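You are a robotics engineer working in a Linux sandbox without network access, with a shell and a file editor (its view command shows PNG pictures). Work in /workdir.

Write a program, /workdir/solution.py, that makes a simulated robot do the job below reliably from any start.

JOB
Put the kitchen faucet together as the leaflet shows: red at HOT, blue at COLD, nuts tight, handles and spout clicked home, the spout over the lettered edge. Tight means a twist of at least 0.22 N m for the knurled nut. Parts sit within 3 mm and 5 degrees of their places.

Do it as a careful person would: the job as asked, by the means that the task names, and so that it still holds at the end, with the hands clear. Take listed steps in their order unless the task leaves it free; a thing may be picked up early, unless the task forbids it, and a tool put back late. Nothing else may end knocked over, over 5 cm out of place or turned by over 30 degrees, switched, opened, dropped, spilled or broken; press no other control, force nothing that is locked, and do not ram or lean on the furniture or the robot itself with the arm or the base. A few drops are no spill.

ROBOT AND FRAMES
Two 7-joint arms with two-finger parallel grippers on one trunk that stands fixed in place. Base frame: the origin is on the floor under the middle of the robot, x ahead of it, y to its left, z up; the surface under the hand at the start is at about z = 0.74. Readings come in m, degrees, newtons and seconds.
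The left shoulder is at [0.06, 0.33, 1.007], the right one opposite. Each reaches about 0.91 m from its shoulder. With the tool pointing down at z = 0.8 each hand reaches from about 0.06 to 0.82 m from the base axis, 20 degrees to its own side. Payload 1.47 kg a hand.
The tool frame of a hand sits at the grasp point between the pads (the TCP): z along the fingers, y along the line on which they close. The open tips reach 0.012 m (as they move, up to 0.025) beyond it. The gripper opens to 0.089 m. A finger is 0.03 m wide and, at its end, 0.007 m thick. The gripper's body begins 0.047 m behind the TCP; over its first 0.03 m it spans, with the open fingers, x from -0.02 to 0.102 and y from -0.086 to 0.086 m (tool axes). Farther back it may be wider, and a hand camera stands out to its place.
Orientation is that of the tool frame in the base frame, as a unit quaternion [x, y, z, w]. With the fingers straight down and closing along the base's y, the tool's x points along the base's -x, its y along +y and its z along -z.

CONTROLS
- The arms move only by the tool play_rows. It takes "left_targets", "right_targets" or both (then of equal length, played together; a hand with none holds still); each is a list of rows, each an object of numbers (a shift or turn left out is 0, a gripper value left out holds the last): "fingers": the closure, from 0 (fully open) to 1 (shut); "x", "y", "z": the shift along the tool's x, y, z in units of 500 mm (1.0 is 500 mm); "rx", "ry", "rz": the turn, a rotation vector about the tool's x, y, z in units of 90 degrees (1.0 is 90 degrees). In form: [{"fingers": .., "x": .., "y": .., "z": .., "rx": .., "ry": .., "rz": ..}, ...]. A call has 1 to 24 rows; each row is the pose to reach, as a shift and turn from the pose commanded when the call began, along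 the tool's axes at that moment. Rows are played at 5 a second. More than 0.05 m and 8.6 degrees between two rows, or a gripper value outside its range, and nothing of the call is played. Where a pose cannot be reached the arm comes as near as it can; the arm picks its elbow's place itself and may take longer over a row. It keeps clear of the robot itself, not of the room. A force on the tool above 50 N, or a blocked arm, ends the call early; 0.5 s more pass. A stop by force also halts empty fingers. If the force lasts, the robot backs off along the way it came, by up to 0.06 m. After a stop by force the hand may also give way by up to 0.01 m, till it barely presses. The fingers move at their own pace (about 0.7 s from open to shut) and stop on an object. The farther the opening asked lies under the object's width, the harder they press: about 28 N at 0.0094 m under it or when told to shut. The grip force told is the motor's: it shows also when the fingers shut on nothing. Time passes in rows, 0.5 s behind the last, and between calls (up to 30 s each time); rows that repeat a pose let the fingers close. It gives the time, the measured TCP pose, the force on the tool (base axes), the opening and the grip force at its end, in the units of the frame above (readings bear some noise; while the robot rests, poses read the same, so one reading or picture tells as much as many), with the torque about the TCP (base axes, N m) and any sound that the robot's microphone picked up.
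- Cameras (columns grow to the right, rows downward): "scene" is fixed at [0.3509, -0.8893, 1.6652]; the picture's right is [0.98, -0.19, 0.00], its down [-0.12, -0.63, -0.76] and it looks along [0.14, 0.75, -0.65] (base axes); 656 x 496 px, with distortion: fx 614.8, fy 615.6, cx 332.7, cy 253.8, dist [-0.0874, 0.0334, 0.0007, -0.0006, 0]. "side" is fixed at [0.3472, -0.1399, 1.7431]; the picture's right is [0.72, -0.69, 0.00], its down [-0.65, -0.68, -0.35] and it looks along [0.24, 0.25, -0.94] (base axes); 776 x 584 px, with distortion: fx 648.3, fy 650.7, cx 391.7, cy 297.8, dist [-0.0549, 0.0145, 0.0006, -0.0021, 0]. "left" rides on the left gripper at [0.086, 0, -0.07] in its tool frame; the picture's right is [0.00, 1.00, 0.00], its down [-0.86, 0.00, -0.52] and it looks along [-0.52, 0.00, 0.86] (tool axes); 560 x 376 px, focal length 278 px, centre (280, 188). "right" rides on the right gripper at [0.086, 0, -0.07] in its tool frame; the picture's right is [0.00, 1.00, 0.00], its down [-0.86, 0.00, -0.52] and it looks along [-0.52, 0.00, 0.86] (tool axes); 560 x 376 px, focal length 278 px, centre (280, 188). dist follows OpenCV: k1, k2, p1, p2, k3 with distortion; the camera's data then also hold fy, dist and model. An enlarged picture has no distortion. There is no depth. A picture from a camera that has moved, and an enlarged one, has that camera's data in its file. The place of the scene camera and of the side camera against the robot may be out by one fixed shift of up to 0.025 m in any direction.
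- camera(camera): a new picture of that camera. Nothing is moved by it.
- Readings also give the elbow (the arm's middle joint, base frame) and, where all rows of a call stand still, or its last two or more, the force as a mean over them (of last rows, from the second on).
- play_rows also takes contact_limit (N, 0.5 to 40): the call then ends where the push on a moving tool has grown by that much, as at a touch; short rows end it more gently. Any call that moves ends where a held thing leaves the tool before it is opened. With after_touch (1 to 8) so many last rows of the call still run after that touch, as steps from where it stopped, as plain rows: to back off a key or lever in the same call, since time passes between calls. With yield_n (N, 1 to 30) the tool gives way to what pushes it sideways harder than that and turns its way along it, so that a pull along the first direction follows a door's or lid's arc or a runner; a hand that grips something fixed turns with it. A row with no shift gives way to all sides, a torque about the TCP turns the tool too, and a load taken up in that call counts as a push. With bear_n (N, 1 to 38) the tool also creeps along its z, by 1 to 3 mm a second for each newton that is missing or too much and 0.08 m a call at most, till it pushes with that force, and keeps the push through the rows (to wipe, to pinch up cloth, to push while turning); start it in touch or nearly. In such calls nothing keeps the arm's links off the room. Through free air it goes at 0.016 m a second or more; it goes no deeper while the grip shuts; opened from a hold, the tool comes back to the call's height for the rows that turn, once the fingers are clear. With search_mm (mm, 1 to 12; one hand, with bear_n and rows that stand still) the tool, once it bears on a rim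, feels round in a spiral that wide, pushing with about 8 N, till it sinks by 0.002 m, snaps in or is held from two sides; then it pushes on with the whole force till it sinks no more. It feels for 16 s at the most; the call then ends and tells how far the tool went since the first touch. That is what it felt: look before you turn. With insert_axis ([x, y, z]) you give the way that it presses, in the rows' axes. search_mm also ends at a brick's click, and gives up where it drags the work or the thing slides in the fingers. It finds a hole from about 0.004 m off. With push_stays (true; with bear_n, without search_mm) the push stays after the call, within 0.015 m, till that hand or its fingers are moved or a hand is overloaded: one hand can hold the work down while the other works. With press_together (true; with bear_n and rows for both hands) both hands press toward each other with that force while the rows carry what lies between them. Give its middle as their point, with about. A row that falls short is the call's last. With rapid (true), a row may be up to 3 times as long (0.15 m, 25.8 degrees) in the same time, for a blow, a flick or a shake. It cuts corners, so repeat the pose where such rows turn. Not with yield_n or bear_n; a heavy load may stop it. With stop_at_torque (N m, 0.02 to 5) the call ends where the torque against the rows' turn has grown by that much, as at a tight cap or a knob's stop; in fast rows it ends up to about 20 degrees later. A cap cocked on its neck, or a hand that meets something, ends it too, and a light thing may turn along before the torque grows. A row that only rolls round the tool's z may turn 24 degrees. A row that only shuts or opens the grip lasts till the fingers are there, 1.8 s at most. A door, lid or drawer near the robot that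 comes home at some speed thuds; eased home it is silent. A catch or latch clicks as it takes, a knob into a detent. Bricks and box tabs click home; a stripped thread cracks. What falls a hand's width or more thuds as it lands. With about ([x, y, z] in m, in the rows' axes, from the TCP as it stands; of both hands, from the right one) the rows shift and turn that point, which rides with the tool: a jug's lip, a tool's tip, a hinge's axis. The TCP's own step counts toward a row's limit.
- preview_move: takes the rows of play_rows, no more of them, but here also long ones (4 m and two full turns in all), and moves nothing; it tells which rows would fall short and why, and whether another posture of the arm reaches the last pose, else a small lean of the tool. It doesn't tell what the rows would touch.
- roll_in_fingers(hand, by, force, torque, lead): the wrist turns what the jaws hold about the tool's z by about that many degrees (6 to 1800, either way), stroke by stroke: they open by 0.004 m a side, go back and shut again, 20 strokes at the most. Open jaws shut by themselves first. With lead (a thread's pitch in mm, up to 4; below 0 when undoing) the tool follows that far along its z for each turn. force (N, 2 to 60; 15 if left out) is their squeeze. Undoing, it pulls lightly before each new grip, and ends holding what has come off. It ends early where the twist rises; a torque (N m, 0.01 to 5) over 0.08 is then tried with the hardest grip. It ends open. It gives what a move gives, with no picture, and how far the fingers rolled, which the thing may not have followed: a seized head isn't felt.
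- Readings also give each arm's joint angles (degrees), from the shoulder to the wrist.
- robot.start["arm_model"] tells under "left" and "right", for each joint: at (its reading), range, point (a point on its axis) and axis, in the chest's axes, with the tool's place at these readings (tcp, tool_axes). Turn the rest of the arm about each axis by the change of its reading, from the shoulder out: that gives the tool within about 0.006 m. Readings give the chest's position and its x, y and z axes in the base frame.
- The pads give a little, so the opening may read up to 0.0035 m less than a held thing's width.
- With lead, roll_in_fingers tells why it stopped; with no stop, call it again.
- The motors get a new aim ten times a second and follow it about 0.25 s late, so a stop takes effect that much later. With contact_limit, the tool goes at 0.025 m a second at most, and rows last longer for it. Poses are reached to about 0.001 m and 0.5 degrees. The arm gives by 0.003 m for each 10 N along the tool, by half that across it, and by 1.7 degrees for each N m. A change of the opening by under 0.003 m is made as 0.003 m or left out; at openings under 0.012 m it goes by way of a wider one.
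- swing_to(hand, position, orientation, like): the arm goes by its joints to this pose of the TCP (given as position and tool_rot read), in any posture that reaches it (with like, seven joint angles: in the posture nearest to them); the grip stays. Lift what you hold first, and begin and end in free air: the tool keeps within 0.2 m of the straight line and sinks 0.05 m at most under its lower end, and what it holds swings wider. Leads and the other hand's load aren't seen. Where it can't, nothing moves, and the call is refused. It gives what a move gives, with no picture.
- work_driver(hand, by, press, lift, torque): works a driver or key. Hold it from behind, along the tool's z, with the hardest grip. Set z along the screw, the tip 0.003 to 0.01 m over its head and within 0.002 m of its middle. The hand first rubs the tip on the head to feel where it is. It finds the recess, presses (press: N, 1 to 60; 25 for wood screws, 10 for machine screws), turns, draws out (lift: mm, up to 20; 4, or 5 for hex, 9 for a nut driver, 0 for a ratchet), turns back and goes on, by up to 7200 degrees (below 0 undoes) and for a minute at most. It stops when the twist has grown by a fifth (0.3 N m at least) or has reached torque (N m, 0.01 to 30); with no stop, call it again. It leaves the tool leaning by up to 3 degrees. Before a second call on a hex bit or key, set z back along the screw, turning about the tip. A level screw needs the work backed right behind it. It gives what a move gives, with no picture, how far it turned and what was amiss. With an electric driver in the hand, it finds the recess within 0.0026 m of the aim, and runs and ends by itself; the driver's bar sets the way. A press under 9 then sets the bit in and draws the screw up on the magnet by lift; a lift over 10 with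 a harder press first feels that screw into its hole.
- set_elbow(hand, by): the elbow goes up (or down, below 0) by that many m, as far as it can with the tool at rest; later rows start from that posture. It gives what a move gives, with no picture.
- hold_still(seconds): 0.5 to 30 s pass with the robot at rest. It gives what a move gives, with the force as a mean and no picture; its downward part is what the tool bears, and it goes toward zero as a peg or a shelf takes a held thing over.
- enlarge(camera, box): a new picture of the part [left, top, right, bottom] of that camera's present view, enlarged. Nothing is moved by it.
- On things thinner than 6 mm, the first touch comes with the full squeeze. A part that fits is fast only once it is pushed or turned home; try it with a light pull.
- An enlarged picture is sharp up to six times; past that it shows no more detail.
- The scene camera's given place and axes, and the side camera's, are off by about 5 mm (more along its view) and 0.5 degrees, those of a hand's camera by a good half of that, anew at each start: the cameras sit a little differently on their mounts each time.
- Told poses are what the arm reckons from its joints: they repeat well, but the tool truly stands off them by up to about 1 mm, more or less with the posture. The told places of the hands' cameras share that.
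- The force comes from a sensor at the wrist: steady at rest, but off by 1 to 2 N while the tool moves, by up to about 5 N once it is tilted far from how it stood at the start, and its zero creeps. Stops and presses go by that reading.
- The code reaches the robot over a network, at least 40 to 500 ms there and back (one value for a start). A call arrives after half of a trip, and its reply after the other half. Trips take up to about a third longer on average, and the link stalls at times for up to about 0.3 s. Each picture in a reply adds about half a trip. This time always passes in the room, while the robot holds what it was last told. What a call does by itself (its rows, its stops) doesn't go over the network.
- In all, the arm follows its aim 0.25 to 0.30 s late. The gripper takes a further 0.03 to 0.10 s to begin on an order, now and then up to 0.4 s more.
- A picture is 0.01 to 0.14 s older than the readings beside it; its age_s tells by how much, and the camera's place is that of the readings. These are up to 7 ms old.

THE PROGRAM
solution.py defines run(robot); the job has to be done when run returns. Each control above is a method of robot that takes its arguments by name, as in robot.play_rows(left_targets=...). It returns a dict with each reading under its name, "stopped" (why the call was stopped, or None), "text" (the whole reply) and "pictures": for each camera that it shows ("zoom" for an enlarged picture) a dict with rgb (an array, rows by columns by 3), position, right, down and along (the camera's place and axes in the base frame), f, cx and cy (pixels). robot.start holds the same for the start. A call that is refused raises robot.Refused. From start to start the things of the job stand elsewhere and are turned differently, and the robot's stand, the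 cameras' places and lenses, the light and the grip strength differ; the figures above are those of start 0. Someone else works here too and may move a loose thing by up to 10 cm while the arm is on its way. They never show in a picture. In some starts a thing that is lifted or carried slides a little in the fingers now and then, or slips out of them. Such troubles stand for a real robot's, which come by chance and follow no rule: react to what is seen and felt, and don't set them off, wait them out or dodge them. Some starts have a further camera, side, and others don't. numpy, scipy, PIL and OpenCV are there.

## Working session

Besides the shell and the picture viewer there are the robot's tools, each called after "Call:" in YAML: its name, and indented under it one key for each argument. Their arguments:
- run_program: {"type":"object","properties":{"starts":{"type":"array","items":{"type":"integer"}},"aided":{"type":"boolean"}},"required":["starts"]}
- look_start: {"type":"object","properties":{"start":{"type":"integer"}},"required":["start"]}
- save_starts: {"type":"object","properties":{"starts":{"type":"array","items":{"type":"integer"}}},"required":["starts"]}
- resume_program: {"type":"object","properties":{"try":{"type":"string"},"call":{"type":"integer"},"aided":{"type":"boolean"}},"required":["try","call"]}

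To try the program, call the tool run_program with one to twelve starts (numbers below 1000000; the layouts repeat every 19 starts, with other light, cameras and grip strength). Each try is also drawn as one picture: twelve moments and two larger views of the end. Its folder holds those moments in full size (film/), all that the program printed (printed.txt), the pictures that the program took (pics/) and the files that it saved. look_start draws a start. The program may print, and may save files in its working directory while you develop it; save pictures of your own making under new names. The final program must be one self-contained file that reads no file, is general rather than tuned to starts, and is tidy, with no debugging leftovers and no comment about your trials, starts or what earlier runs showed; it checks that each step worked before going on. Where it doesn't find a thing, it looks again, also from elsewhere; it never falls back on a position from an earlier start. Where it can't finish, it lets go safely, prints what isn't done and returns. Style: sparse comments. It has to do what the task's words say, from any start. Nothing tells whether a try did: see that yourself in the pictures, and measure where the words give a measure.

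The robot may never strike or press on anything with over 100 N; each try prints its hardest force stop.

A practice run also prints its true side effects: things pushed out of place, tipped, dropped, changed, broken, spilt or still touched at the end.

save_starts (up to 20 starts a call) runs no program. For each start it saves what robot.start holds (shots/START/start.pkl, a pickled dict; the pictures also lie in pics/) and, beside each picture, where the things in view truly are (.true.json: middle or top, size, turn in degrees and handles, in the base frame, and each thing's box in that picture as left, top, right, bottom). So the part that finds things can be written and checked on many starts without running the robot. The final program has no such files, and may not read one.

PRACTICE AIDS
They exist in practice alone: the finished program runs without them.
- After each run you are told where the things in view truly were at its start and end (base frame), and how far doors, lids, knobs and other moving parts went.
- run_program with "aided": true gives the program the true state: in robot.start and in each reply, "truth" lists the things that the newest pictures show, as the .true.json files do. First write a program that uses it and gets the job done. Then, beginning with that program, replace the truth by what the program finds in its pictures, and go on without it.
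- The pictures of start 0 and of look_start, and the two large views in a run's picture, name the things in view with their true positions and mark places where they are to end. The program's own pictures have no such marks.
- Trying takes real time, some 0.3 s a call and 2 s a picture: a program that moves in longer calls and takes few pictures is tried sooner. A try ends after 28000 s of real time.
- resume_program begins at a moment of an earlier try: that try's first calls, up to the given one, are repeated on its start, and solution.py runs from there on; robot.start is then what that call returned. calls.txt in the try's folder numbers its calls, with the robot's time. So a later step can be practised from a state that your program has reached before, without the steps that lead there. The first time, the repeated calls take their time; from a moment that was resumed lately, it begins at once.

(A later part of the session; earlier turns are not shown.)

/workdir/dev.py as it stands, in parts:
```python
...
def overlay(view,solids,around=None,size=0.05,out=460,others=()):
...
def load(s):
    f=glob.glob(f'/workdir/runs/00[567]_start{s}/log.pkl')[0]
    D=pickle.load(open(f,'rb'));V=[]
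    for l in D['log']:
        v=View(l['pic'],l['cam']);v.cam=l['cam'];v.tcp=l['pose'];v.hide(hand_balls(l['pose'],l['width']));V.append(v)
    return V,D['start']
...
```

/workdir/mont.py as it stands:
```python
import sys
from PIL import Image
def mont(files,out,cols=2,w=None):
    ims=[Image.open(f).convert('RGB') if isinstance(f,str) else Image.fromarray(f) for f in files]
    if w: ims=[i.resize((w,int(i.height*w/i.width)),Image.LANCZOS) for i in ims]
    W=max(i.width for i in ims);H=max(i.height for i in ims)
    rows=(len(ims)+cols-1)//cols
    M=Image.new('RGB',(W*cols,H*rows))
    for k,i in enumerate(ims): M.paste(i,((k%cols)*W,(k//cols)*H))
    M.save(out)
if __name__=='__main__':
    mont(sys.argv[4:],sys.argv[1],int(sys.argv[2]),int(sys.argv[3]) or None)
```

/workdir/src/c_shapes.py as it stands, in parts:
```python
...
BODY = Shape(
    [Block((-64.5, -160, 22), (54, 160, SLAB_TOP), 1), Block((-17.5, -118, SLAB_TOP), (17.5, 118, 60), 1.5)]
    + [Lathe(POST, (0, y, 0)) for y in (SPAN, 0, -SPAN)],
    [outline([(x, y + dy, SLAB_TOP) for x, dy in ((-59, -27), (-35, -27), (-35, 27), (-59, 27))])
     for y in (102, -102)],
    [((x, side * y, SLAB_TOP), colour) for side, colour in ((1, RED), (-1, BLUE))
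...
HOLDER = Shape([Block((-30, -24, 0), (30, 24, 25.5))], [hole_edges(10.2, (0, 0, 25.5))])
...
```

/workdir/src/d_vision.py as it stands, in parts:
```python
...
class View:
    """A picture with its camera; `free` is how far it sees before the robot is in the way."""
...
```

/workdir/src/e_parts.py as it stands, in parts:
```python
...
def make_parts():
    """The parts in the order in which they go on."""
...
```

```bash
cd /workdir; cut -c1-190 runs/024_start0/printed.txt | grep -v "register\|  push" | head -150
```

```text
   transfer spout right 0.040 [0. 0. 0.] [-0.    0.01  0.12]
  confirm#0 spout s=0.22 d=[ 0.34 -0.23  0.  ] r=[ 0.   -0.    0.07] yaw -126.5 tilt 88.4 | true-fit [0.39 0.75 0.29] yaw 58.0 tilt 88
   gripped 0.018 0.018 28.3 [ 0.1 -0.8  0. ]
  hold plain#1 spout s=0.35 d=[-2.23  0.13 -0.8 ] r=[0. 0. 0.] yaw 74.8 tilt 0.1 | true-fit [1.11 0.86 0.66] yaw -15.0 tilt 0
  hold free#2 spout s=0.36 d=[ 2.28 -1.08 -0.88] r=[0.2 0.2 5.6] yaw 80.4 tilt 0.2 | true-fit [-3.39  2.07  0.74] yaw -15.0 tilt 0
    [right play_rows t=185] stopped in row 2 (right hand): the force on the tool changed by as much as was asked; the commanded pose now l | 
   lowered -0.488 [ 0.02 -0.12  0.11]
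  review#2 spout s=0.29 d=[ 0.37 -2.8  -0.93] r=[ 1.51 -1.68  2.65] yaw 77.5 tilt 2.3 | true-fit [-4.55  2.54 -0.39] yaw -20.0 tilt 2
  confirm#3 deck plate s=0.02 d=[-0.13  0.96  0.  ] r=[0.   0.   3.85] yaw 179.5 tilt 0.0 | true-fit [-49.64  19.09   0.  ] yaw -93.0 tilt 0
the deck plate is not where it was
   transfer deck plate left 0.066 [0. 0. 0.] [0.   0.   0.02]
  confirm#4 deck plate s=0.53 d=[-0.26 -0.35  0.  ] r=[-0.   -0.   -0.12] yaw 176.6 tilt 0.5 | true-fit [0.29 0.08 0.17] yaw -93.0 tilt 0
   gripped 0.054 0.054 27.8 [-0.9 -0.3 -0.1]
  hold plain#5 deck plate s=0.42 d=[-1.38 -0.81  0.68] r=[0. 0. 0.] yaw 179.4 tilt 0.2 | true-fit [ 1.08  0.28 -0.53] yaw -90.0 tilt 1
  hold free#6 deck plate s=0.47 d=[-1.27 -0.77  0.58] r=[ 0.14 -0.57  0.43] yaw 179.8 tilt 0.8 | true-fit [ 0.96  0.25 -0.43] yaw -90.0 tilt 1
    [left play_rows t=324] stopped in row 3 (left hand): the force on the tool changed by as much as was asked; the commanded pose now li | 
   lowered 0.639 [-0.11 -0.02  0.45]
  review#6 deck plate s=0.33 d=[-0.41 -0.05  0.17] r=[ 0.3  -0.17 -0.25] yaw 179.6 tilt 0.3 | true-fit [ 1.02  1.15 -0.17] yaw -90.0 tilt 0
the deck plate is on
   transfer hot cartridge left 0.032 [0. 0. 0.] [-0.    0.    0.06]
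  confirm#7 hot cartridge s=0.60 d=[ 0.41 -0.42  0.  ] r=[0. 0. 0.] yaw 8.2 tilt 0.0 | true-fit [-0.31 -0.18  0.  ] yaw -162.0 tilt 0
   gripped 0.010 0.010 28.3 [-0.6  0.  -0.3]
  hold plain#8 hot cartridge s=0.44 d=[-1.22 -0.6   0.9 ] r=[0. 0. 0.] yaw 14.4 tilt 0.2 | true-fit [-0.   -0.16 -0.71] yaw -155.0 tilt 0
  hold free#9 hot cartridge s=0.43 d=[-1.39 -0.59  0.93] r=[-0.14 -0.68  0.14] yaw 14.6 tilt 0.7 | true-fit [ 0.17 -0.16 -0.73] yaw -155.0 tilt 0
    [left play_rows t=401] stopped in row 1 (left hand): the force on the tool changed by as much as was asked; the commanded pose now li | 
   lowered 2.007 [0.06 0.34 0.66]
    [left play_rows t=437] stopped in row 3 (left hand): the arm was blocked; the commanded pose is now the measured one | 
  review#9 hot cartridge s=0.53 d=[-0.3   0.5   0.47] r=[-0.25  0.14  0.34] yaw 15.2 tilt 0.3 | true-fit [ 0.68 -0.02 -0.47] yaw -155.0 tilt 0
the hot cartridge is on
   transfer cold cartridge left 0.032 [0. 0. 0.] [-0.    0.    0.06]
  confirm#10 cold cartridge s=0.54 d=[-0.43 -0.08  0.  ] r=[0. 0. 0.] yaw 9.9 tilt 0.0 | true-fit [-0.11  0.28  0.  ] yaw -164.0 tilt 0
   gripped 0.010 0.010 27.7 [-1.  -0.2 -0.5]
  hold plain#11 cold cartridge s=0.46 d=[-0.64 -0.71  0.73] r=[0. 0. 0.] yaw 15.0 tilt 0.3 | true-fit [ 0.35  0.45 -0.84] yaw -159.0 tilt 0
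  hold free#12 cold cartridge s=0.44 d=[-0.64 -0.72  0.73] r=[-0.08  0.02  0.15] yaw 15.1 tilt 0.3 | true-fit [ 0.35  0.46 -0.84] yaw -159.0 tilt 0
    [left play_rows t=521] stopped in row 1 (left hand): the force on the tool changed by as much as was asked; the commanded pose now li | 
   lowered 1.737 [ 0.2  -0.17  0.08]
    [left play_rows t=555] stopped in row 3 (left hand): the arm was blocked; the commanded pose is now the measured one | 
  review#12 cold cartridge s=0.47 d=[ 0.2  -0.44  0.19] r=[ 0.08 -0.12 -0.33] yaw 14.5 tilt 0.1 | true-fit [ 0.6   0.13 -0.19] yaw -159.0 tilt 0
the cold cartridge is on
   transfer hot nut left 0.064 [0. 0. 0.] [-0.    0.    0.03]
  confirm#13 hot nut s=0.45 d=[ 0.41 -0.33  0.  ] r=[0. 0. 0.] yaw 23.5 tilt 0.0 | true-fit [-0.37 -0.56  0.15] yaw -178.0 tilt 0
   gripped 0.042 0.042 27.9 [-1.   0.1 -0.1]
  hold plain#14 hot nut s=0.37 d=[-0.24 -1.25  0.37] r=[0. 0. 0.] yaw 30.1 tilt 0.2 | true-fit [ 0.37  0.05 -0.22] yaw -171.0 tilt 0
  hold free#15 hot nut s=0.38 d=[-0.16 -1.21  0.33] r=[ 0.07 -0.38 -1.32] yaw 28.7 tilt 0.6 | true-fit [ 0.29  0.01 -0.18] yaw -171.0 tilt 0
    [left play_rows t=627] stopped in row 3 (left hand): the force on the tool changed by as much as was asked; the commanded pose now li | 
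   lowered -0.169 [-0.31 -0.2   1.32]
  review#15 hot nut s=0.46 d=[0.23 0.46 5.87] r=[ 0.34 -0.23 -1.79] yaw 28.1 tilt 0.4 | true-fit [0.17 0.04 0.28] yaw -170.0 tilt 0
   rolled 150.000 2 None [ 0.28  1.27 -0.92] [   0.06    0.21 -149.92] 0.061  676.300
   rolled 150.000 2 None [ 0.48  1.47 -0.3 ] [   0.11    0.42 -149.84] 0.061  689.700
   rolled 150.000 2 None [ 0.08  1.37 -0.7 ] [   0.45   -0.46 -150.16] 0.061  702.800
   rolled 150.000 2 None [ 0.38  1.07 -0.8 ] [  -0.21    0.06 -149.92] 0.061  715.800
   rolled 150.000 2 None [0.28 1.17 0.  ] [  -0.21    0.06 -150.  ] 0.061  728.900
   rolled 150.000 2 None [ 0.38  0.77 -0.7 ] [   0.06    0.21 -149.92] 0.061  742.000
   rolled 150.000 2 None [ 0.38  1.17 -0.6 ] [   0.16   -0.27 -150.16] 0.061  755.100
   rolled 30.000 2 the twist at the wrist rose to the torque asked for [0.18 0.07 0.5 ] [ 0.1   0.06 -7.18] 0.061  773.600
  review#16 hot nut s=0.43 d=[ 0.21  0.28 -0.17] r=[ 0.38  0.44 -1.8 ] yaw -1.9 tilt 0.6 | true-fit [0.19 0.21 0.32] yaw -172.0 tilt 0
the hot nut is on
   transfer cold nut right 0.064 [0. 0. 0.] [-0.    0.    0.03]
  confirm#17 cold nut s=0.44 d=[ 0.46 -0.66  0.  ] r=[0. 0. 0.] yaw 12.4 tilt 0.0 | true-fit [-0.01  0.09  0.15] yaw -66.0 tilt 0
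   gripped 0.041 0.042 28.2 [0.4 0.  0.1]
  hold plain#18 cold nut s=0.36 d=[-1.06 -0.36  0.05] r=[0. 0. 0.] yaw 15.1 tilt 0.3 | true-fit [ 0.3  0.  -0.2] yaw -63.0 tilt 0
  hold free#19 cold nut s=0.38 d=[-1.03 -0.55  0.03] r=[-0.87 -0.23 -0.21] yaw 14.9 tilt 1.1 | true-fit [ 0.27  0.2  -0.18] yaw -63.0 tilt 0
    [right play_rows t=864] stopped in row 3 (right hand): the force on the tool changed by as much as was asked; the commanded pose now l | 
   lowered -0.080 [1.07 1.38 0.77]
  review#19 cold nut s=0.48 d=[-0.03 -0.37  5.98] r=[-0.63 -0.42 -0.64] yaw 14.2 tilt 0.8 | true-fit [0.85 0.06 0.17] yaw -60.0 tilt 0
   rolled 150.000 2 None [ 2.52 -2.31 -1.  ] [  -0.11   -0.11 -149.75] 0.063  916.400
   rolled 150.000 2 None [ 0.82 -1.31 -0.6 ] [  -0.11    0.11 -150.  ] 0.063  929.500
   rolled 150.000 2 None [ 2.32 -0.81 -0.6 ] [   0.11    0.55 -150.1 ] 0.063  942.600
   rolled 150.000 2 None [ 1.12 -1.51 -0.5 ] [  -0.33   -0.33 -150.  ] 0.063  955.800
   rolled 150.000 2 None [ 1.32 -2.11 -0.8 ] [  -0.11   -0.11 -149.75] 0.063  968.700
   rolled 150.000 2 None [ 1.12 -2.41 -0.9 ] [   0.22    0.44 -150.1 ] 0.063  981.800
   rolled 150.000 2 None [ 1.42 -2.11 -0.7 ] [  -0.11   -0.33 -150.  ] 0.063  994.900
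   rolled 30.000 2 the twist at the wrist rose to the torque asked for [ 0.32 -1.21  0.4 ] [  0.08   0.08 -18.8 ] 0.063  1014.100
  review#20 cold nut s=0.43 d=[ 0.17 -0.9  -0.58] r=[-0.3   0.08 -1.4 ] yaw -1.5 tilt 0.3 | true-fit [0.65 0.59 0.73] yaw -64.0 tilt 0
the cold nut is on
   transfer hot handle left 0.066 [0. 0. 0.] [-0.   -0.    0.04]
  confirm#21 hot handle s=0.28 d=[0.72 0.19 0.  ] r=[ 0.    0.   -0.07] yaw -4.9 tilt 0.0 | true-fit [0.39 0.08 0.  ] yaw -95.0 tilt 0
   gripped 0.043 0.044 28.0 [-0.2  0.   0.1]
  hold plain#22 hot handle s=0.24 d=[0.73 0.62 0.25] r=[0. 0. 0.] yaw -0.4 tilt 0.2 | true-fit [-0.19  0.13 -0.25] yaw -91.0 tilt 1
  hold free#23 hot handle s=0.25 d=[0.74 0.62 0.23] r=[ 0.39  0.43 -0.97] yaw -1.4 tilt 0.7 | true-fit [-0.2   0.13 -0.23] yaw -91.0 tilt 1
    [left play_rows t=1094] stopped in row 2 (left hand): the force on the tool changed by as much as was asked; the commanded pose now li | 
   lowered -0.070 [0.1  0.26 0.79]
    [left play_rows t=1105]  | snap
  review#23 hot handle s=0.29 d=[-0.29  0.51  0.19] r=[0.37 0.02 1.25] yaw 1.1 tilt 0.4 | true-fit [ 0.7  -0.02 -0.19] yaw -89.0 tilt 0
the hot handle is on
   transfer cold handle right 0.066 [0. 0. 0.] [-0.    0.    0.04]
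  confirm#24 cold handle s=0.37 d=[0.33 0.04 0.  ] r=[0.   0.   0.22] yaw -0.4 tilt 0.0 | true-fit [1.01 0.54 0.  ] yaw 180.0 tilt 0
   gripped 0.043 0.044 28.2 [0.2 0.  0.1]
  hold plain#25 cold handle s=0.21 d=[-0.21  0.17  0.1 ] r=[0. 0. 0.] yaw -0.0 tilt 0.1 | true-fit [ 0.85 -0.45  0.1 ] yaw -180.0 tilt 1
  hold free#26 cold handle s=0.20 d=[-0.11  0.09  0.  ] r=[0.02 0.4  0.63] yaw 0.6 tilt 0.5 | true-fit [ 0.75 -0.37  0.2 ] yaw -180.0 tilt 1
    [right play_rows t=1182] stopped in row 2 (right hand): the force on the tool changed by as much as was asked; the commanded pose now l | 
   lowered 0.008 [-0.02  0.06  0.62]
  review#26 cold handle s=0.27 d=[-0.13  0.31  1.1 ] r=[-0.24 -0.21 -1.12] yaw -1.2 tilt 0.3 | true-fit [ 0.96  0.38 -0.1 ] yaw 179.0 tilt 0
    [right play_rows t=1247]  | snap
  review#27 cold handle s=0.28 d=[ 0.3  -0.46 -1.17] r=[0.08 0.01 0.56] yaw -0.7 tilt 0.3 | true-fit [ 0.66 -0.16  0.07] yaw 179.0 tilt 0
the cold handle is on
   transfer collar left 0.063 [0. 0. 0.] [-0.    0.    0.03]
  confirm#28 collar s=0.50 d=[ 1.2 -0.5  0. ] r=[0. 0. 0.] yaw -10.8 tilt 0.0 | true-fit [-0.23 -0.02  0.25] yaw 124.0 tilt 0
   gripped 0.040 0.041 27.4 [-1.2  0.5  3.1]
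  hold plain#29 collar s=0.38 d=[ 0.03 -0.89  0.04] r=[0. 0. 0.] yaw -15.0 tilt 0.2 | true-fit [0.96 0.25 0.21] yaw 120.0 tilt 0
  hold free#30 collar s=0.36 d=[ 0.03 -0.99  0.01] r=[-0.49 -0.04 -1.24] yaw -16.2 tilt 0.5 | true-fit [0.96 0.35 0.24] yaw 120.0 tilt 0
   lowered -0.056 [-0.06 -1.02  3.61]
  review#30 collar s=0.41 d=[-0.44  0.65 -0.02] r=[ 0.08 -0.01 -1.2 ] yaw -16.3 tilt 0.1 | true-fit [1.06 0.45 0.27] yaw 120.0 tilt 0
the collar is on
   transfer spout right 0.041 [0. 0. 0.] [-0.   -0.    0.16]
  confirm#31 spout s=0.23 d=[-4.37  1.81  0.  ] r=[ 0.   -0.   -6.93] yaw 70.6 tilt 2.3 | true-fit [-0.18  0.73 -0.39] yaw -20.0 tilt 2
the spout has shifted
   transfer spout right 0.041 [0. 0. 0.] [-0.   -0.    0.16]
  confirm#32 spout s=0.23 d=[ 0.38 -0.77  0.  ] r=[ 0.   -0.    0.92] yaw 71.5 tilt 2.3 | true-fit [-0.57  1.5  -0.39] yaw -20.0 tilt 2
   gripped 0.018 0.019 27.7 [ 0.3 -0.3  0.3]
    [right play_rows t=1393] stopped in row 1 (right hand): the force on the tool changed by as much as was asked; the commanded pose now l | 
the spout is caught on something
    [right play_rows t=1412] stopped in row 21 (right hand): the force on the tool passed its limit at 60 N (the readings are from after th | 
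    [right play_rows t=1414] stopped in row 4 (right hand): the force on the tool passed its limit at 55 N (the readings are from after the | 
    [right play_rows t=1416] stopped in row 5 (right hand): the force on the tool passed its limit at 54 N (the readings are from after the | 
the right camera has no place to look from
    [right play_rows t=1421] stopped in row 3 (right hand): the force on the tool passed its limit at 52 N (the readings are from after the | 
    [right play_rows t=1422] stopped in row 2 (right hand): the force on the tool passed its limit at 55 N (the readings are from after the | 
the right camera has no place to look from
    [right play_rows t=1432] stopped in row 13 (right hand): the force on the tool passed its limit at 52 N (the readings are from after th | 
    [right play_rows t=1448] stopped in row 17 (right hand): the force on the tool passed its limit at 56 N (the readings are from after th | 
    [right play_rows t=1462] stopped in row 3 (right hand): the force on the tool passed its limit at 55 N (the readings are from after the | 
the right camera has no place to look from
    [right play_rows t=1473] stopped in row 21 (right hand): the force on the tool passed its limit at 56 N (the readings are from after th | 
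the right camera has no place to look from
    [right play_rows t=1494] stopped in row 8 (right hand): the force on the tool passed its limit at 50 N (the readings are from after the | 
    [right play_rows t=1497] stopped in row 9 (right hand): the force on the tool passed its limit at 60 N (the readings are from after the | 
    [right play_rows t=1525] stopped in row 3 (right hand): the force on the tool passed its limit at 56 N (the readings are from after the | 
the right camera has no place to look from
    [right play_rows t=1546] stopped in row 16 (right hand): the force on the tool passed its limit at 50 N (the readings are from after th | 
the right camera has no place to look from
the right camera has no place to look from
the right camera has no place to look from
    [right play_rows t=1634] stopped in row 21 (right hand): the force on the tool passed its limit at 50 N (the readings are from after th | 
the right camera has no place to look from
    [right play_rows t=1646] stopped in row 3 (right hand): the force on the tool passed its limit at 60 N (the readings are from after the | 
the right camera has no place to look from
    [right play_rows t=1701] stopped in row 13 (right hand): the force on the tool passed its limit at 58 N (the readings are from after th | 
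    [right play_rows t=1816] stopped in row 11 (right hand): the arm was blocked (hand on something outside); the commanded pose is now the | 
    [right play_rows t=1818] stopped in row 4 (right hand): the force on the tool passed its limit at 71 N (the readings are from after the | 
    [right play_rows t=1836] stopped in row 3 (right hand): the force on the tool passed its limit at 58 N (the readings are from after the | 
the right hand was stopped: stopped in row 3 (right hand): the force on the tool passed its limit at 58 N (the readings are from after the stop); the commanded pose is now the measured one
    [right play_rows t=1840] stopped in row 3 (right hand): the force on the tool passed its limit at 86 N (the readings are from after the | 
    [right play_rows t=1841] stopped in row 3 (right hand): the force on the tool passed its limit at 68 N (the readings are from after the | 
    [right play_rows t=1843] stopped in row 3 (right hand): the force on the tool passed its limit at 65 N (the readings are from after the | 
the right camera has no place to look from
the spout would not go on
not done: spout
```

```bash
cd /workdir; cut -c1-190 runs/024_start11/printed.txt | grep -v "register\|  push" | head -30
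```

```text
   transfer spout right 0.030 [0. 0. 0.] [-0.01 -0.02  0.08]
  confirm#0 spout s=0.26 d=[-0.42 -0.42  0.  ] r=[-0.   -0.   -0.09] yaw 114.3 tilt 93.9 | true-fit [-0.7   0.69  0.33] yaw -148.0 tilt 94
   gripped 0.018 0.018 27.7 [-0.8  0.5  1.1]
  hold plain#1 spout s=0.27 d=[-0.51 -0.27 -1.05] r=[0. 0. 0.] yaw 30.4 tilt 0.2 | true-fit [-0.96  0.69  0.94] yaw -60.0 tilt 1
  hold free#2 spout s=0.28 d=[ 2.05 -1.32  0.42] r=[-0.36  1.66  1.65] yaw 32.0 tilt 1.9 | true-fit [-3.51  1.74 -0.53] yaw -60.0 tilt 1
   lowered -0.777 [-0.43 -0.31  4.52]
  review#2 spout s=0.28 d=[-3.3  -0.52 -1.59] r=[ 1.29 -2.03 -1.87] yaw 28.1 tilt 2.4 | true-fit [-0.73 -0.12  0.27] yaw -62.0 tilt 2
   transfer deck plate left 0.076 [0. 0. 0.] [0.   0.   0.02]
  confirm#3 deck plate s=0.58 d=[-0.1   0.35  0.  ] r=[ 0.    0.   -0.12] yaw 1.7 tilt 0.0 | true-fit [ 0.39 -1.16  0.  ] yaw -88.0 tilt 0
   gripped 0.054 0.054 28.0 [-0.9  0.3  0. ]
  hold plain#4 deck plate s=0.33 d=[-0.17 -0.65  0.65] r=[0. 0. 0.] yaw 0.2 tilt 0.1 | true-fit [-0.57 -0.73  0.35] yaw -90.0 tilt 0
  hold free#5 deck plate s=0.34 d=[-0.2  -0.68  0.67] r=[-0.14  0.39 -0.15] yaw 0.0 tilt 0.3 | true-fit [-0.53 -0.7   0.33] yaw -90.0 tilt 0
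    [left play_rows t=263] stopped in row 2 (left hand): the held thing left the tool; the commanded pose is now the measured one | 
   lowered 23.167 [ 0.07 -0.01  3.08]
    [left play_rows t=272] stopped in row 3 (left hand): it sank and bears again, or is held from two sides; the commanded pose is now th | 
   searched 21.767 [ 1.18 -0.01 21.77] [-3.55  1.31  3.25]
    [left play_rows t=281] stopped in row 2 (left hand): the force on the tool changed by as much as was asked; the commanded pose now li | 
  hold plain#5 deck plate s=0.07 d=[-4.18 -2.01 -1.22] r=[0. 0. 0.] yaw -1.3 tilt 1.6 | true-fit [  2.74   1.8  -20.35] yaw -90.0 tilt 0
  hold free#6 deck plate s=0.10 d=[-0.46 -3.52 -3.58] r=[  0.13 -34.79   1.21] yaw -0.2 tilt 33.2 | true-fit [ -0.97   3.32 -17.99] yaw -90.0 tilt 0
    [left play_rows t=285] stopped in row 2 (left hand): the force on the tool changed by as much as was asked; the commanded pose now li | 
    [left play_rows t=288] stopped in row 2 (left hand): the force on the tool changed by as much as was asked; the commanded pose now li | 
   lowered 21.622 [ 0.96 -0.08 -1.01]
   searched 20.122 [-11.44  -3.31  20.12] [ 5.43 -2.2   6.44]
    [left play_rows t=315] stopped in row 4 (left hand): the force on the tool changed by as much as was asked; the commanded pose now li | 
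  hold plain#6 deck plate s=0.05 d=[4.42 0.83 2.48] r=[0. 0. 0.] yaw -3.2 tilt 27.0 | true-fit [ -4.68   1.77 -17.81] yaw -90.0 tilt 0
  hold free#7 deck plate s=0.16 d=[ 2.25 -3.06 -0.85] r=[-1.18  1.76  2.59] yaw 0.0 tilt 25.2 | true-fit [ -2.51   5.66 -14.47] yaw -90.0 tilt 0
    [left play_rows t=318] stopped in row 1 (left hand): the force on the tool changed by as much as was asked; the commanded pose now li | 
    [left play_rows t=320] stopped in row 1 (left hand): the force on the tool changed by as much as was asked; the commanded pose now li | 
   lowered 16.938 [-3.75  1.96  0.02]
    [left play_rows t=324] stopped in row 3 (left hand): it sank and bears again, or is held from two sides; the commanded pose is now th | 
```

```bash
cd /workdir; ls runs/024_start0 runs/024_start0/film; ls runs/024_start0/pics | tail -20; awk '$0 ~ /13[89][0-9]\.|14[01][0-9]\./' runs/024_start0/calls.txt | cut -c1-200 | head -40; sed -n '/confirm#9\|hold free#9/,/review#9/p' runs/024_start0/printed.txt | cut -c1-150; sed -n '/hold free#26/,/review#27/p' runs/024_start0/printed.txt | cut -c1-150
```

```text
runs/024_start0:
calls.txt
film
film.png
n000.pkl
n001.pkl
n002.pkl
n003.pkl
n004.pkl
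n005.pkl
n006.pkl
n007.pkl
n008.pkl
n009.pkl
n010.pkl
n011.pkl
n012.pkl
n013.pkl
n014.pkl
n015.pkl
n016.pkl
n017.pkl
n018.pkl
n019.pkl
n020.pkl
n021.pkl
n022.pkl
n023.pkl
n024.pkl
n025.pkl
n026.pkl
n027.pkl
n028.pkl
n029.pkl
n030.pkl
n031.pkl
n032.pkl
pics
printed.txt
solution.py

runs/024_start0/film:
00_0s.png
01_48s.png
02_90s.png
03_185s.png
04_303s.png
05_468s.png
06_645s.png
07_887s.png
08_1094s.png
09_1350s.png
10_1581s.png
11_1852s.png
985_zoom.json
985_zoom.png
986_zoom.json
986_zoom.png
990_zoom.json
990_zoom.png
991_zoom.json
991_zoom.png
992_zoom.json
992_zoom.png
993_zoom.json
993_zoom.png
996_zoom.json
996_zoom.png
997_zoom.json
997_zoom.png
998_zoom.json
998_zoom.png
999_zoom.json
999_zoom.png
721 1380.8 s hold_still
722 1384.2 s play_rows
723 1385.5 s hold_still
724 1387.0 s play_rows
725 1388.3 s hold_still
726 1389.9 s play_rows
727 1391.3 s hold_still
728 1393.0 s play_rows
729 1394.4 s hold_still
730 1395.5 s play_rows
731 1396.9 s hold_still
732 1398.2 s play_rows
733 1399.6 s hold_still
734 1403.1 s play_rows
735 1404.5 s hold_still
736 1405.8 s hold_still
737 1407.2 s hold_still
738 1412.3 s play_rows
739 1414.2 s play_rows
740 1416.3 s play_rows
741 1417.7 s hold_still
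742 1419.1 s hold_still
  hold free#9 hot cartridge s=0.43 d=[-1.39 -0.59  0.93] r=[-0.14 -0.68  0.14] yaw 14.6 tilt 0.7 | true-fit [ 0.17 -0.16 -0.73] yaw -155.0 tilt 0
    [left play_rows t=401] stopped in row 1 (left hand): the force on the tool changed by as much as was asked; the commanded pose now li | 
   lowered 2.007 [0.06 0.34 0.66]
     push [0. 0. 0.] 34.007 [0.06 0.34 0.66] [-0.02 -0.12  0.  ] []
     push [-0.01 -0.03  0.  ] 34.007 [-2.17  0.93  4.91] [ 0.01  0.02 -0.01] []
     push [ 0.51 -0.33 -0.9 ] 33.107 [-2.93  1.03  7.8 ] [0.05 0.02 0.  ] []
     push [ 0.9  -0.13 -2.3 ] 31.707 [-2.76  0.33  9.03] [ 0.05 -0.07  0.  ] []
     push [ 1.08 -0.16 -4.1 ] 29.907 [-1.54  0.35 10.32] [ 0.07 -0.05  0.  ] []
     push [ 1.03 -0.1  -4.1 ] 29.907 [-1.61  0.39 14.17] [ 0.1  -0.06 -0.02] []
     push [ 1.2  -0.14 -5.1 ] 28.907 [-0.67  0.44 16.32] [ 0.05 -0.07  0.  ] []
     push [ 1.46 -0.58 -7.2 ] 26.807 [ 0.57  0.01 16.08] [ 0.04 -0.15  0.  ] []
     push [  0.51  -0.28 -10.  ] 24.007 [ 2.28 -0.4  15.53] [ 0.04 -0.29  0.  ] []
     push [  0.18   0.06 -12.3 ] 21.707 [ 1.75 -0.99 16.76] [-0.03 -0.26  0.  ] []
     push [  0.1   -0.04 -15.4 ] 18.607 [ 2.09 -0.19 16.92] [ 0.04 -0.27 -0.01] []
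     push [  0.19  -0.32 -18.4 ] 15.607 [ 2.1  -0.98 16.99] [-0.05 -0.28 -0.01] []
     push [ -0.12  -0.03 -21.1 ] 12.907 [ 1.31 -0.55 16.93] [-0.06 -0.23  0.  ] []
     push [ -0.45   0.13 -24.4 ] 9.607 [ 1.35 -0.89 17.05] [-0.06 -0.23 -0.01] []
     push [ -0.18   0.52 -25.  ] 9.007 [-3.    0.79 21.49] [ 0.09 -0.1   0.01] []
     push [  0.12   0.44 -25.  ] 9.007 [-5.65  1.68 26.09] [ 0.12 -0.05  0.  ] []
     push [  0.58   0.27 -25.2 ] 8.807 [-5.66  1.75 29.28] [0.12 0.02 0.02] []
     push [  1.05  -0.1  -26.4 ] 7.607 [-6.58  2.9  31.35] [-0.07  0.02 -0.01] []
     push [  1.71  -0.39 -26.5 ] 7.507 [-4.82  1.81 34.9 ] [ 0.19 -0.06 -0.03] []
     push [  2.19  -0.58 -26.5 ] 7.507 [-2.01  1.07 36.81] [ 0.14  0.01 -0.01] []
     push [  2.29  -0.68 -26.5 ] 7.507 [-0.49  1.   40.52] [-0.04 -0.1  -0.02] []
     push [  2.34  -0.78 -26.6 ] 7.407 [ 1.54  0.46 43.49] [ 0.19 -0.14 -0.02] []
    [left play_rows t=437] stopped in row 3 (left hand): the arm was blocked; the commanded pose is now the measured one | 
   register left [ 0.56  0.4  -0.14] 0.411
   register right [-0.62 -0.44 -1.19] 0.397
  review#9 hot cartridge s=0.53 d=[-0.3   0.5   0.47] r=[-0.25  0.14  0.34] yaw 15.2 tilt 0.3 | true-fit [ 0.68 -0.02 -0.47] yaw -155.0 tilt 0
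  hold free#26 cold handle s=0.20 d=[-0.11  0.09  0.  ] r=[0.02 0.4  0.63] yaw 0.6 tilt 0.5 | true-fit [ 0.75 -0.37  0.2 ] yaw -180.0 tilt 1
    [right play_rows t=1182] stopped in row 2 (right hand): the force on the tool changed by as much as was asked; the commanded pose now l | 
   lowered 0.008 [-0.02  0.06  0.62]
     push [0. 0. 0.] 9.008 [-0.02  0.06  0.62] [-0.05  0.07  0.  ] []
     push [ 0.4   0.29 -0.1 ] 8.908 [-0.69 -0.41  4.56] [-0.04  0.14 -0.01] []
     push [ 0.57  0.23 -0.2 ] 8.808 [-0.44 -0.36  7.91] [-0.05  0.16  0.  ] []
     push [ 0.42  0.37 -0.3 ] 8.708 [-0.92 -1.17 11.65] [-0.02  0.22 -0.01] []
     push [ 0.61  0.59 -0.5 ] 8.508 [-2.51 -2.31 15.44] [ 0.04  0.24 -0.01] []
     push [ 0.86  1.02 -1.9 ] 7.108 [-2.06 -0.81 16.62] [0.1 0.2 0. ] []
     push [ 0.96  1.3  -4.7 ] 4.308 [ 1.06  1.36 15.35] [ 0.17  0.12 -0.01] []
     push [ 0.76  0.96 -7.  ] 2.008 [ 1.52  2.11 16.35] [0.19 0.14 0.  ] []
     push [ 0.61  0.75 -9.8 ] -0.792 [ 3.58  3.56 16.15] [0.22 0.08 0.  ] []
   register right [-0.13 -0.16  0.01] 0.419
   register left [ 0.99  0.55 -1.07] 0.417
  review#26 cold handle s=0.27 d=[-0.13  0.31  1.1 ] r=[-0.24 -0.21 -1.12] yaw -1.2 tilt 0.3 | true-fit [ 0.96  0.38 -0.1 ] yaw 179.0 tilt 0
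   register right [ 0.64 -0.63 -0.14] 0.321
     push [0. 0. 0.] 13.958 [0. 0. 0.] [-0.02  0.09  0.  ] []
     push [ 0.2  0.1 -3. ] 10.958 [-0.16 -0.04  0.19] [-0.01  0.06 -0.01] []
     push [ 0.22  0.3  -6.3 ] 7.658 [-0.04  0.05  0.28] [-0.02  0.09  0.  ] []
     push [ 0.32  0.2  -9.2 ] 4.758 [-0.08 -0.05  0.18] [-0.01  0.07  0.  ] []
     push [ 0.33 -0.2  -9.6 ] 4.358 [-0.43  0.34  3.28] [-0.02  0.1   0.  ] []
     push [ 0.47 -0.03 -9.7 ] 4.258 [-0.29 -0.61  6.27] [-0.06  0.12  0.01] []
     push [ 0.5   0.03 -9.6 ] 4.358 [-2.3  -1.72 10.24] [-0.09  0.18  0.  ] []
     push [ 0.63  0.1  -9.6 ] 4.358 [-1.6  -1.25 13.5 ] [-0.09  0.17  0.01] []
     push [ 0.89  0.33 -9.7 ] 4.258 [-1.67 -1.62 16.46] [-0.1   0.12  0.  ] []
     push [ 1.16  0.39 -9.8 ] 4.158 [-2.52 -1.49 20.05] [-0.07  0.13  0.  ] []
     push [ 1.31  0.54 -9.9 ] 4.058 [-2.42 -1.99 23.7 ] [-0.11  0.16  0.  ] []
     push [ 1.25  0.94 -9.9 ] 4.058 [ 0.26 -0.97 25.94] [-0.04  0.06 -0.01] []
    [right play_rows t=1247]  | snap
     push [  1.33   0.53 -11.1 ] 2.858 [ 0.05 -0.88 28.63] [-0.06  0.08  0.  ] ['snap']
   register right [ 0.68 -0.46 -0.21] 0.318
   register left [ 0.15  1.2  -0.63] 0.293
  review#27 cold handle s=0.28 d=[ 0.3  -0.46 -1.17] r=[0.08 0.01 0.56] yaw -0.7 tilt 0.3 | true-fit [ 0.66 -0.16  0.07] yaw 179.0 tilt 0
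```

View /workdir/runs/024_start0/film.png

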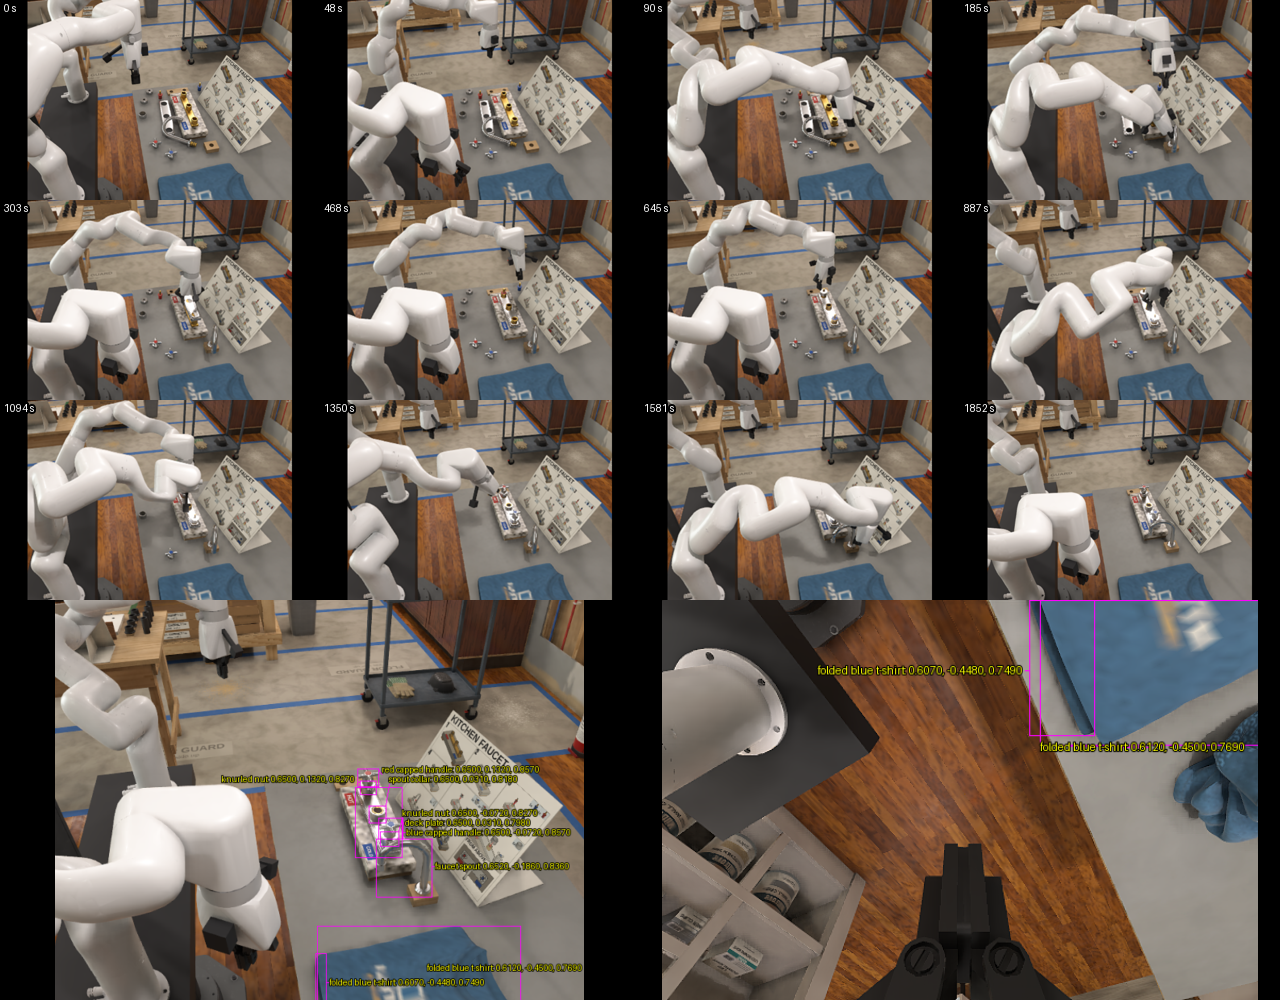

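```bash
cd /workdir; python mont.py v/m.png 2 640 runs/024_start0/film/07_887s.png runs/024_start0/film/08_1094s.png runs/024_start0/pics/$(ls runs/024_start0/pics | grep png | sort -n | awk -F_ '$1<=730' | tail -1) runs/024_start0/film/10_1581s.png; ls -la --time-style=full-iso runs/024_start0/n000.pkl runs/024_start0/n032.pkl runs/024_start0/solution.py runs/024_start17/n000.pkl runs/024_start17/n033.pkl; du -sh runs/024*; sed -n 1,5p runs/024_start0/calls.txt; awk '{print $4}' runs/024_start17/calls.txt | sort | uniq -c
```

```text
-rw-r--r-- 1 agent agent 1268168 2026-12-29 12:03:38.826574250 +0000 runs/024_start0/n000.pkl
-rw-r--r-- 1 agent agent 1268168 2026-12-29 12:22:32.580893993 +0000 runs/024_start0/n032.pkl
-rw-r--r-- 1 agent agent   90776 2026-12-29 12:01:07.084280167 +0000 runs/024_start0/solution.py
-rw-r--r-- 1 agent agent 1268039 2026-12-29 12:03:43.722465206 +0000 runs/024_start17/n000.pkl
-rw-r--r-- 1 agent agent 2531864 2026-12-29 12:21:40.220182140 +0000 runs/024_start17/n033.pkl
124M	runs/024_start0
36M	runs/024_start11
105M	runs/024_start17
1 5.4 s swing_to
2 6.7 s hold_still
3 9.3 s swing_to
4 10.6 s hold_still
5 14.8 s play_rows
    105 enlarge
    243 hold_still
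    359 play_rows
     16 roll_in_fingers
      2 swing_to
```

View /workdir/v/m.png

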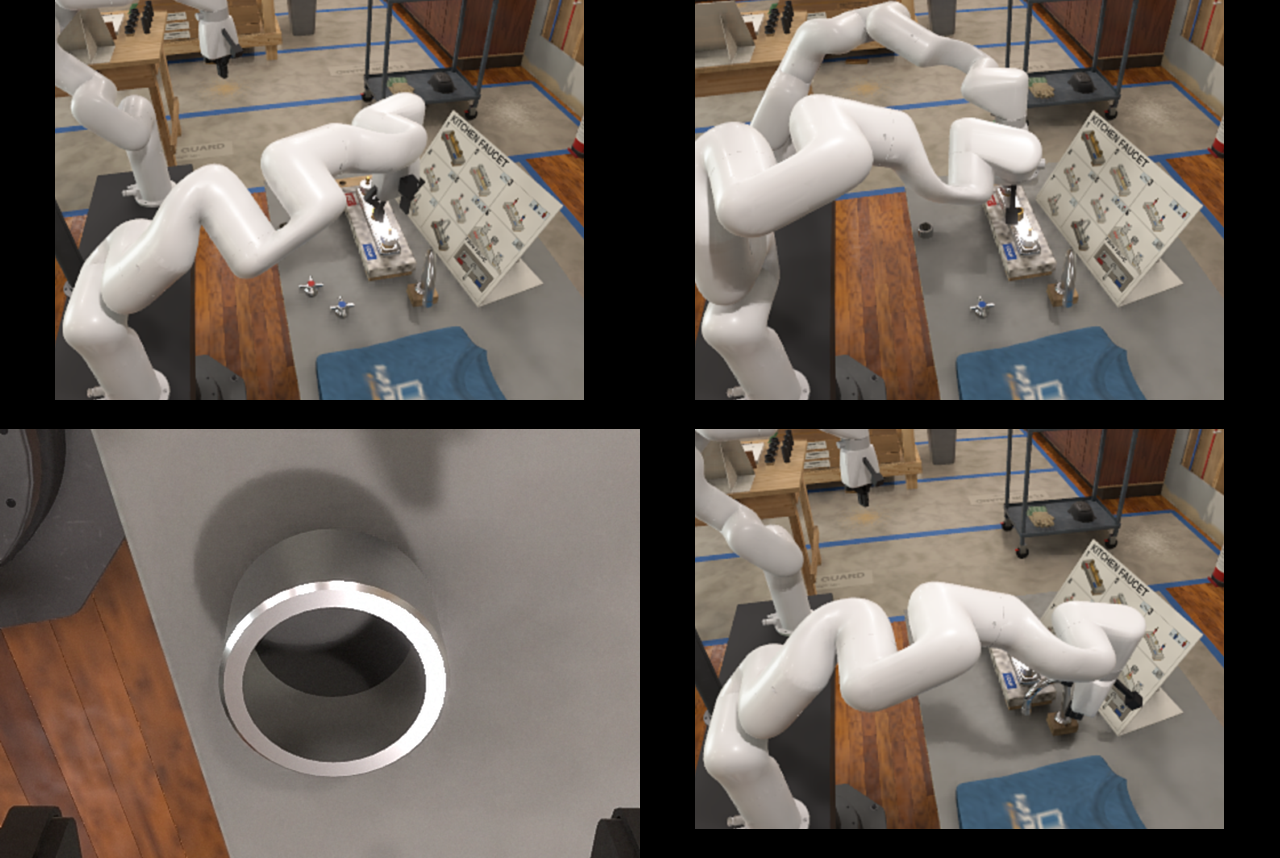

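```bash
cd /workdir; cat >> dev.py <<'E'
def noted(run,n):
    D=pickle.load(open(glob.glob(f'/workdir/runs/{run}/n{n:03d}.pkl')[0],'rb'));V=[]
    for w in D['views']:
        v=View.__new__(View);v.__dict__.update(w);v.free=v.free.astype(np.float32);V.append(v)
    D['views']=V;P=make_parts();D['part']=[p for p in P if p.name==D['name']][0]
    D['others']=[(BODY,D['body']),(HOLDER,D['holder'])]+[(p.shape,q) for p,q in zip(P,D['poses']) if q is not None and p.name!=D['name']]
    return D
def shown(D,pose=None):
    out=[]
    for v in D['views']:
        im=overlay(v,[(D['part'].shape,D['pose'] if pose is None else pose)],others=D['others'])
        im[v.clear==0]=im[v.clear==0]*0.7+np.array([60,0,0]);out.append(im)
    return out
E
cat > t21.py <<'E'
from dev import *
ims=[]
for r,n in [('024_start0',1),('024_start0',2),('024_start11',1),('024_start17',2)]:
    D=noted(r,n);print(D['tag']);ims+=shown(D)
mont(ims,'v/m.png',2,560)
E
python t21.py
```

```text
hold plain
review
hold plain
review
```

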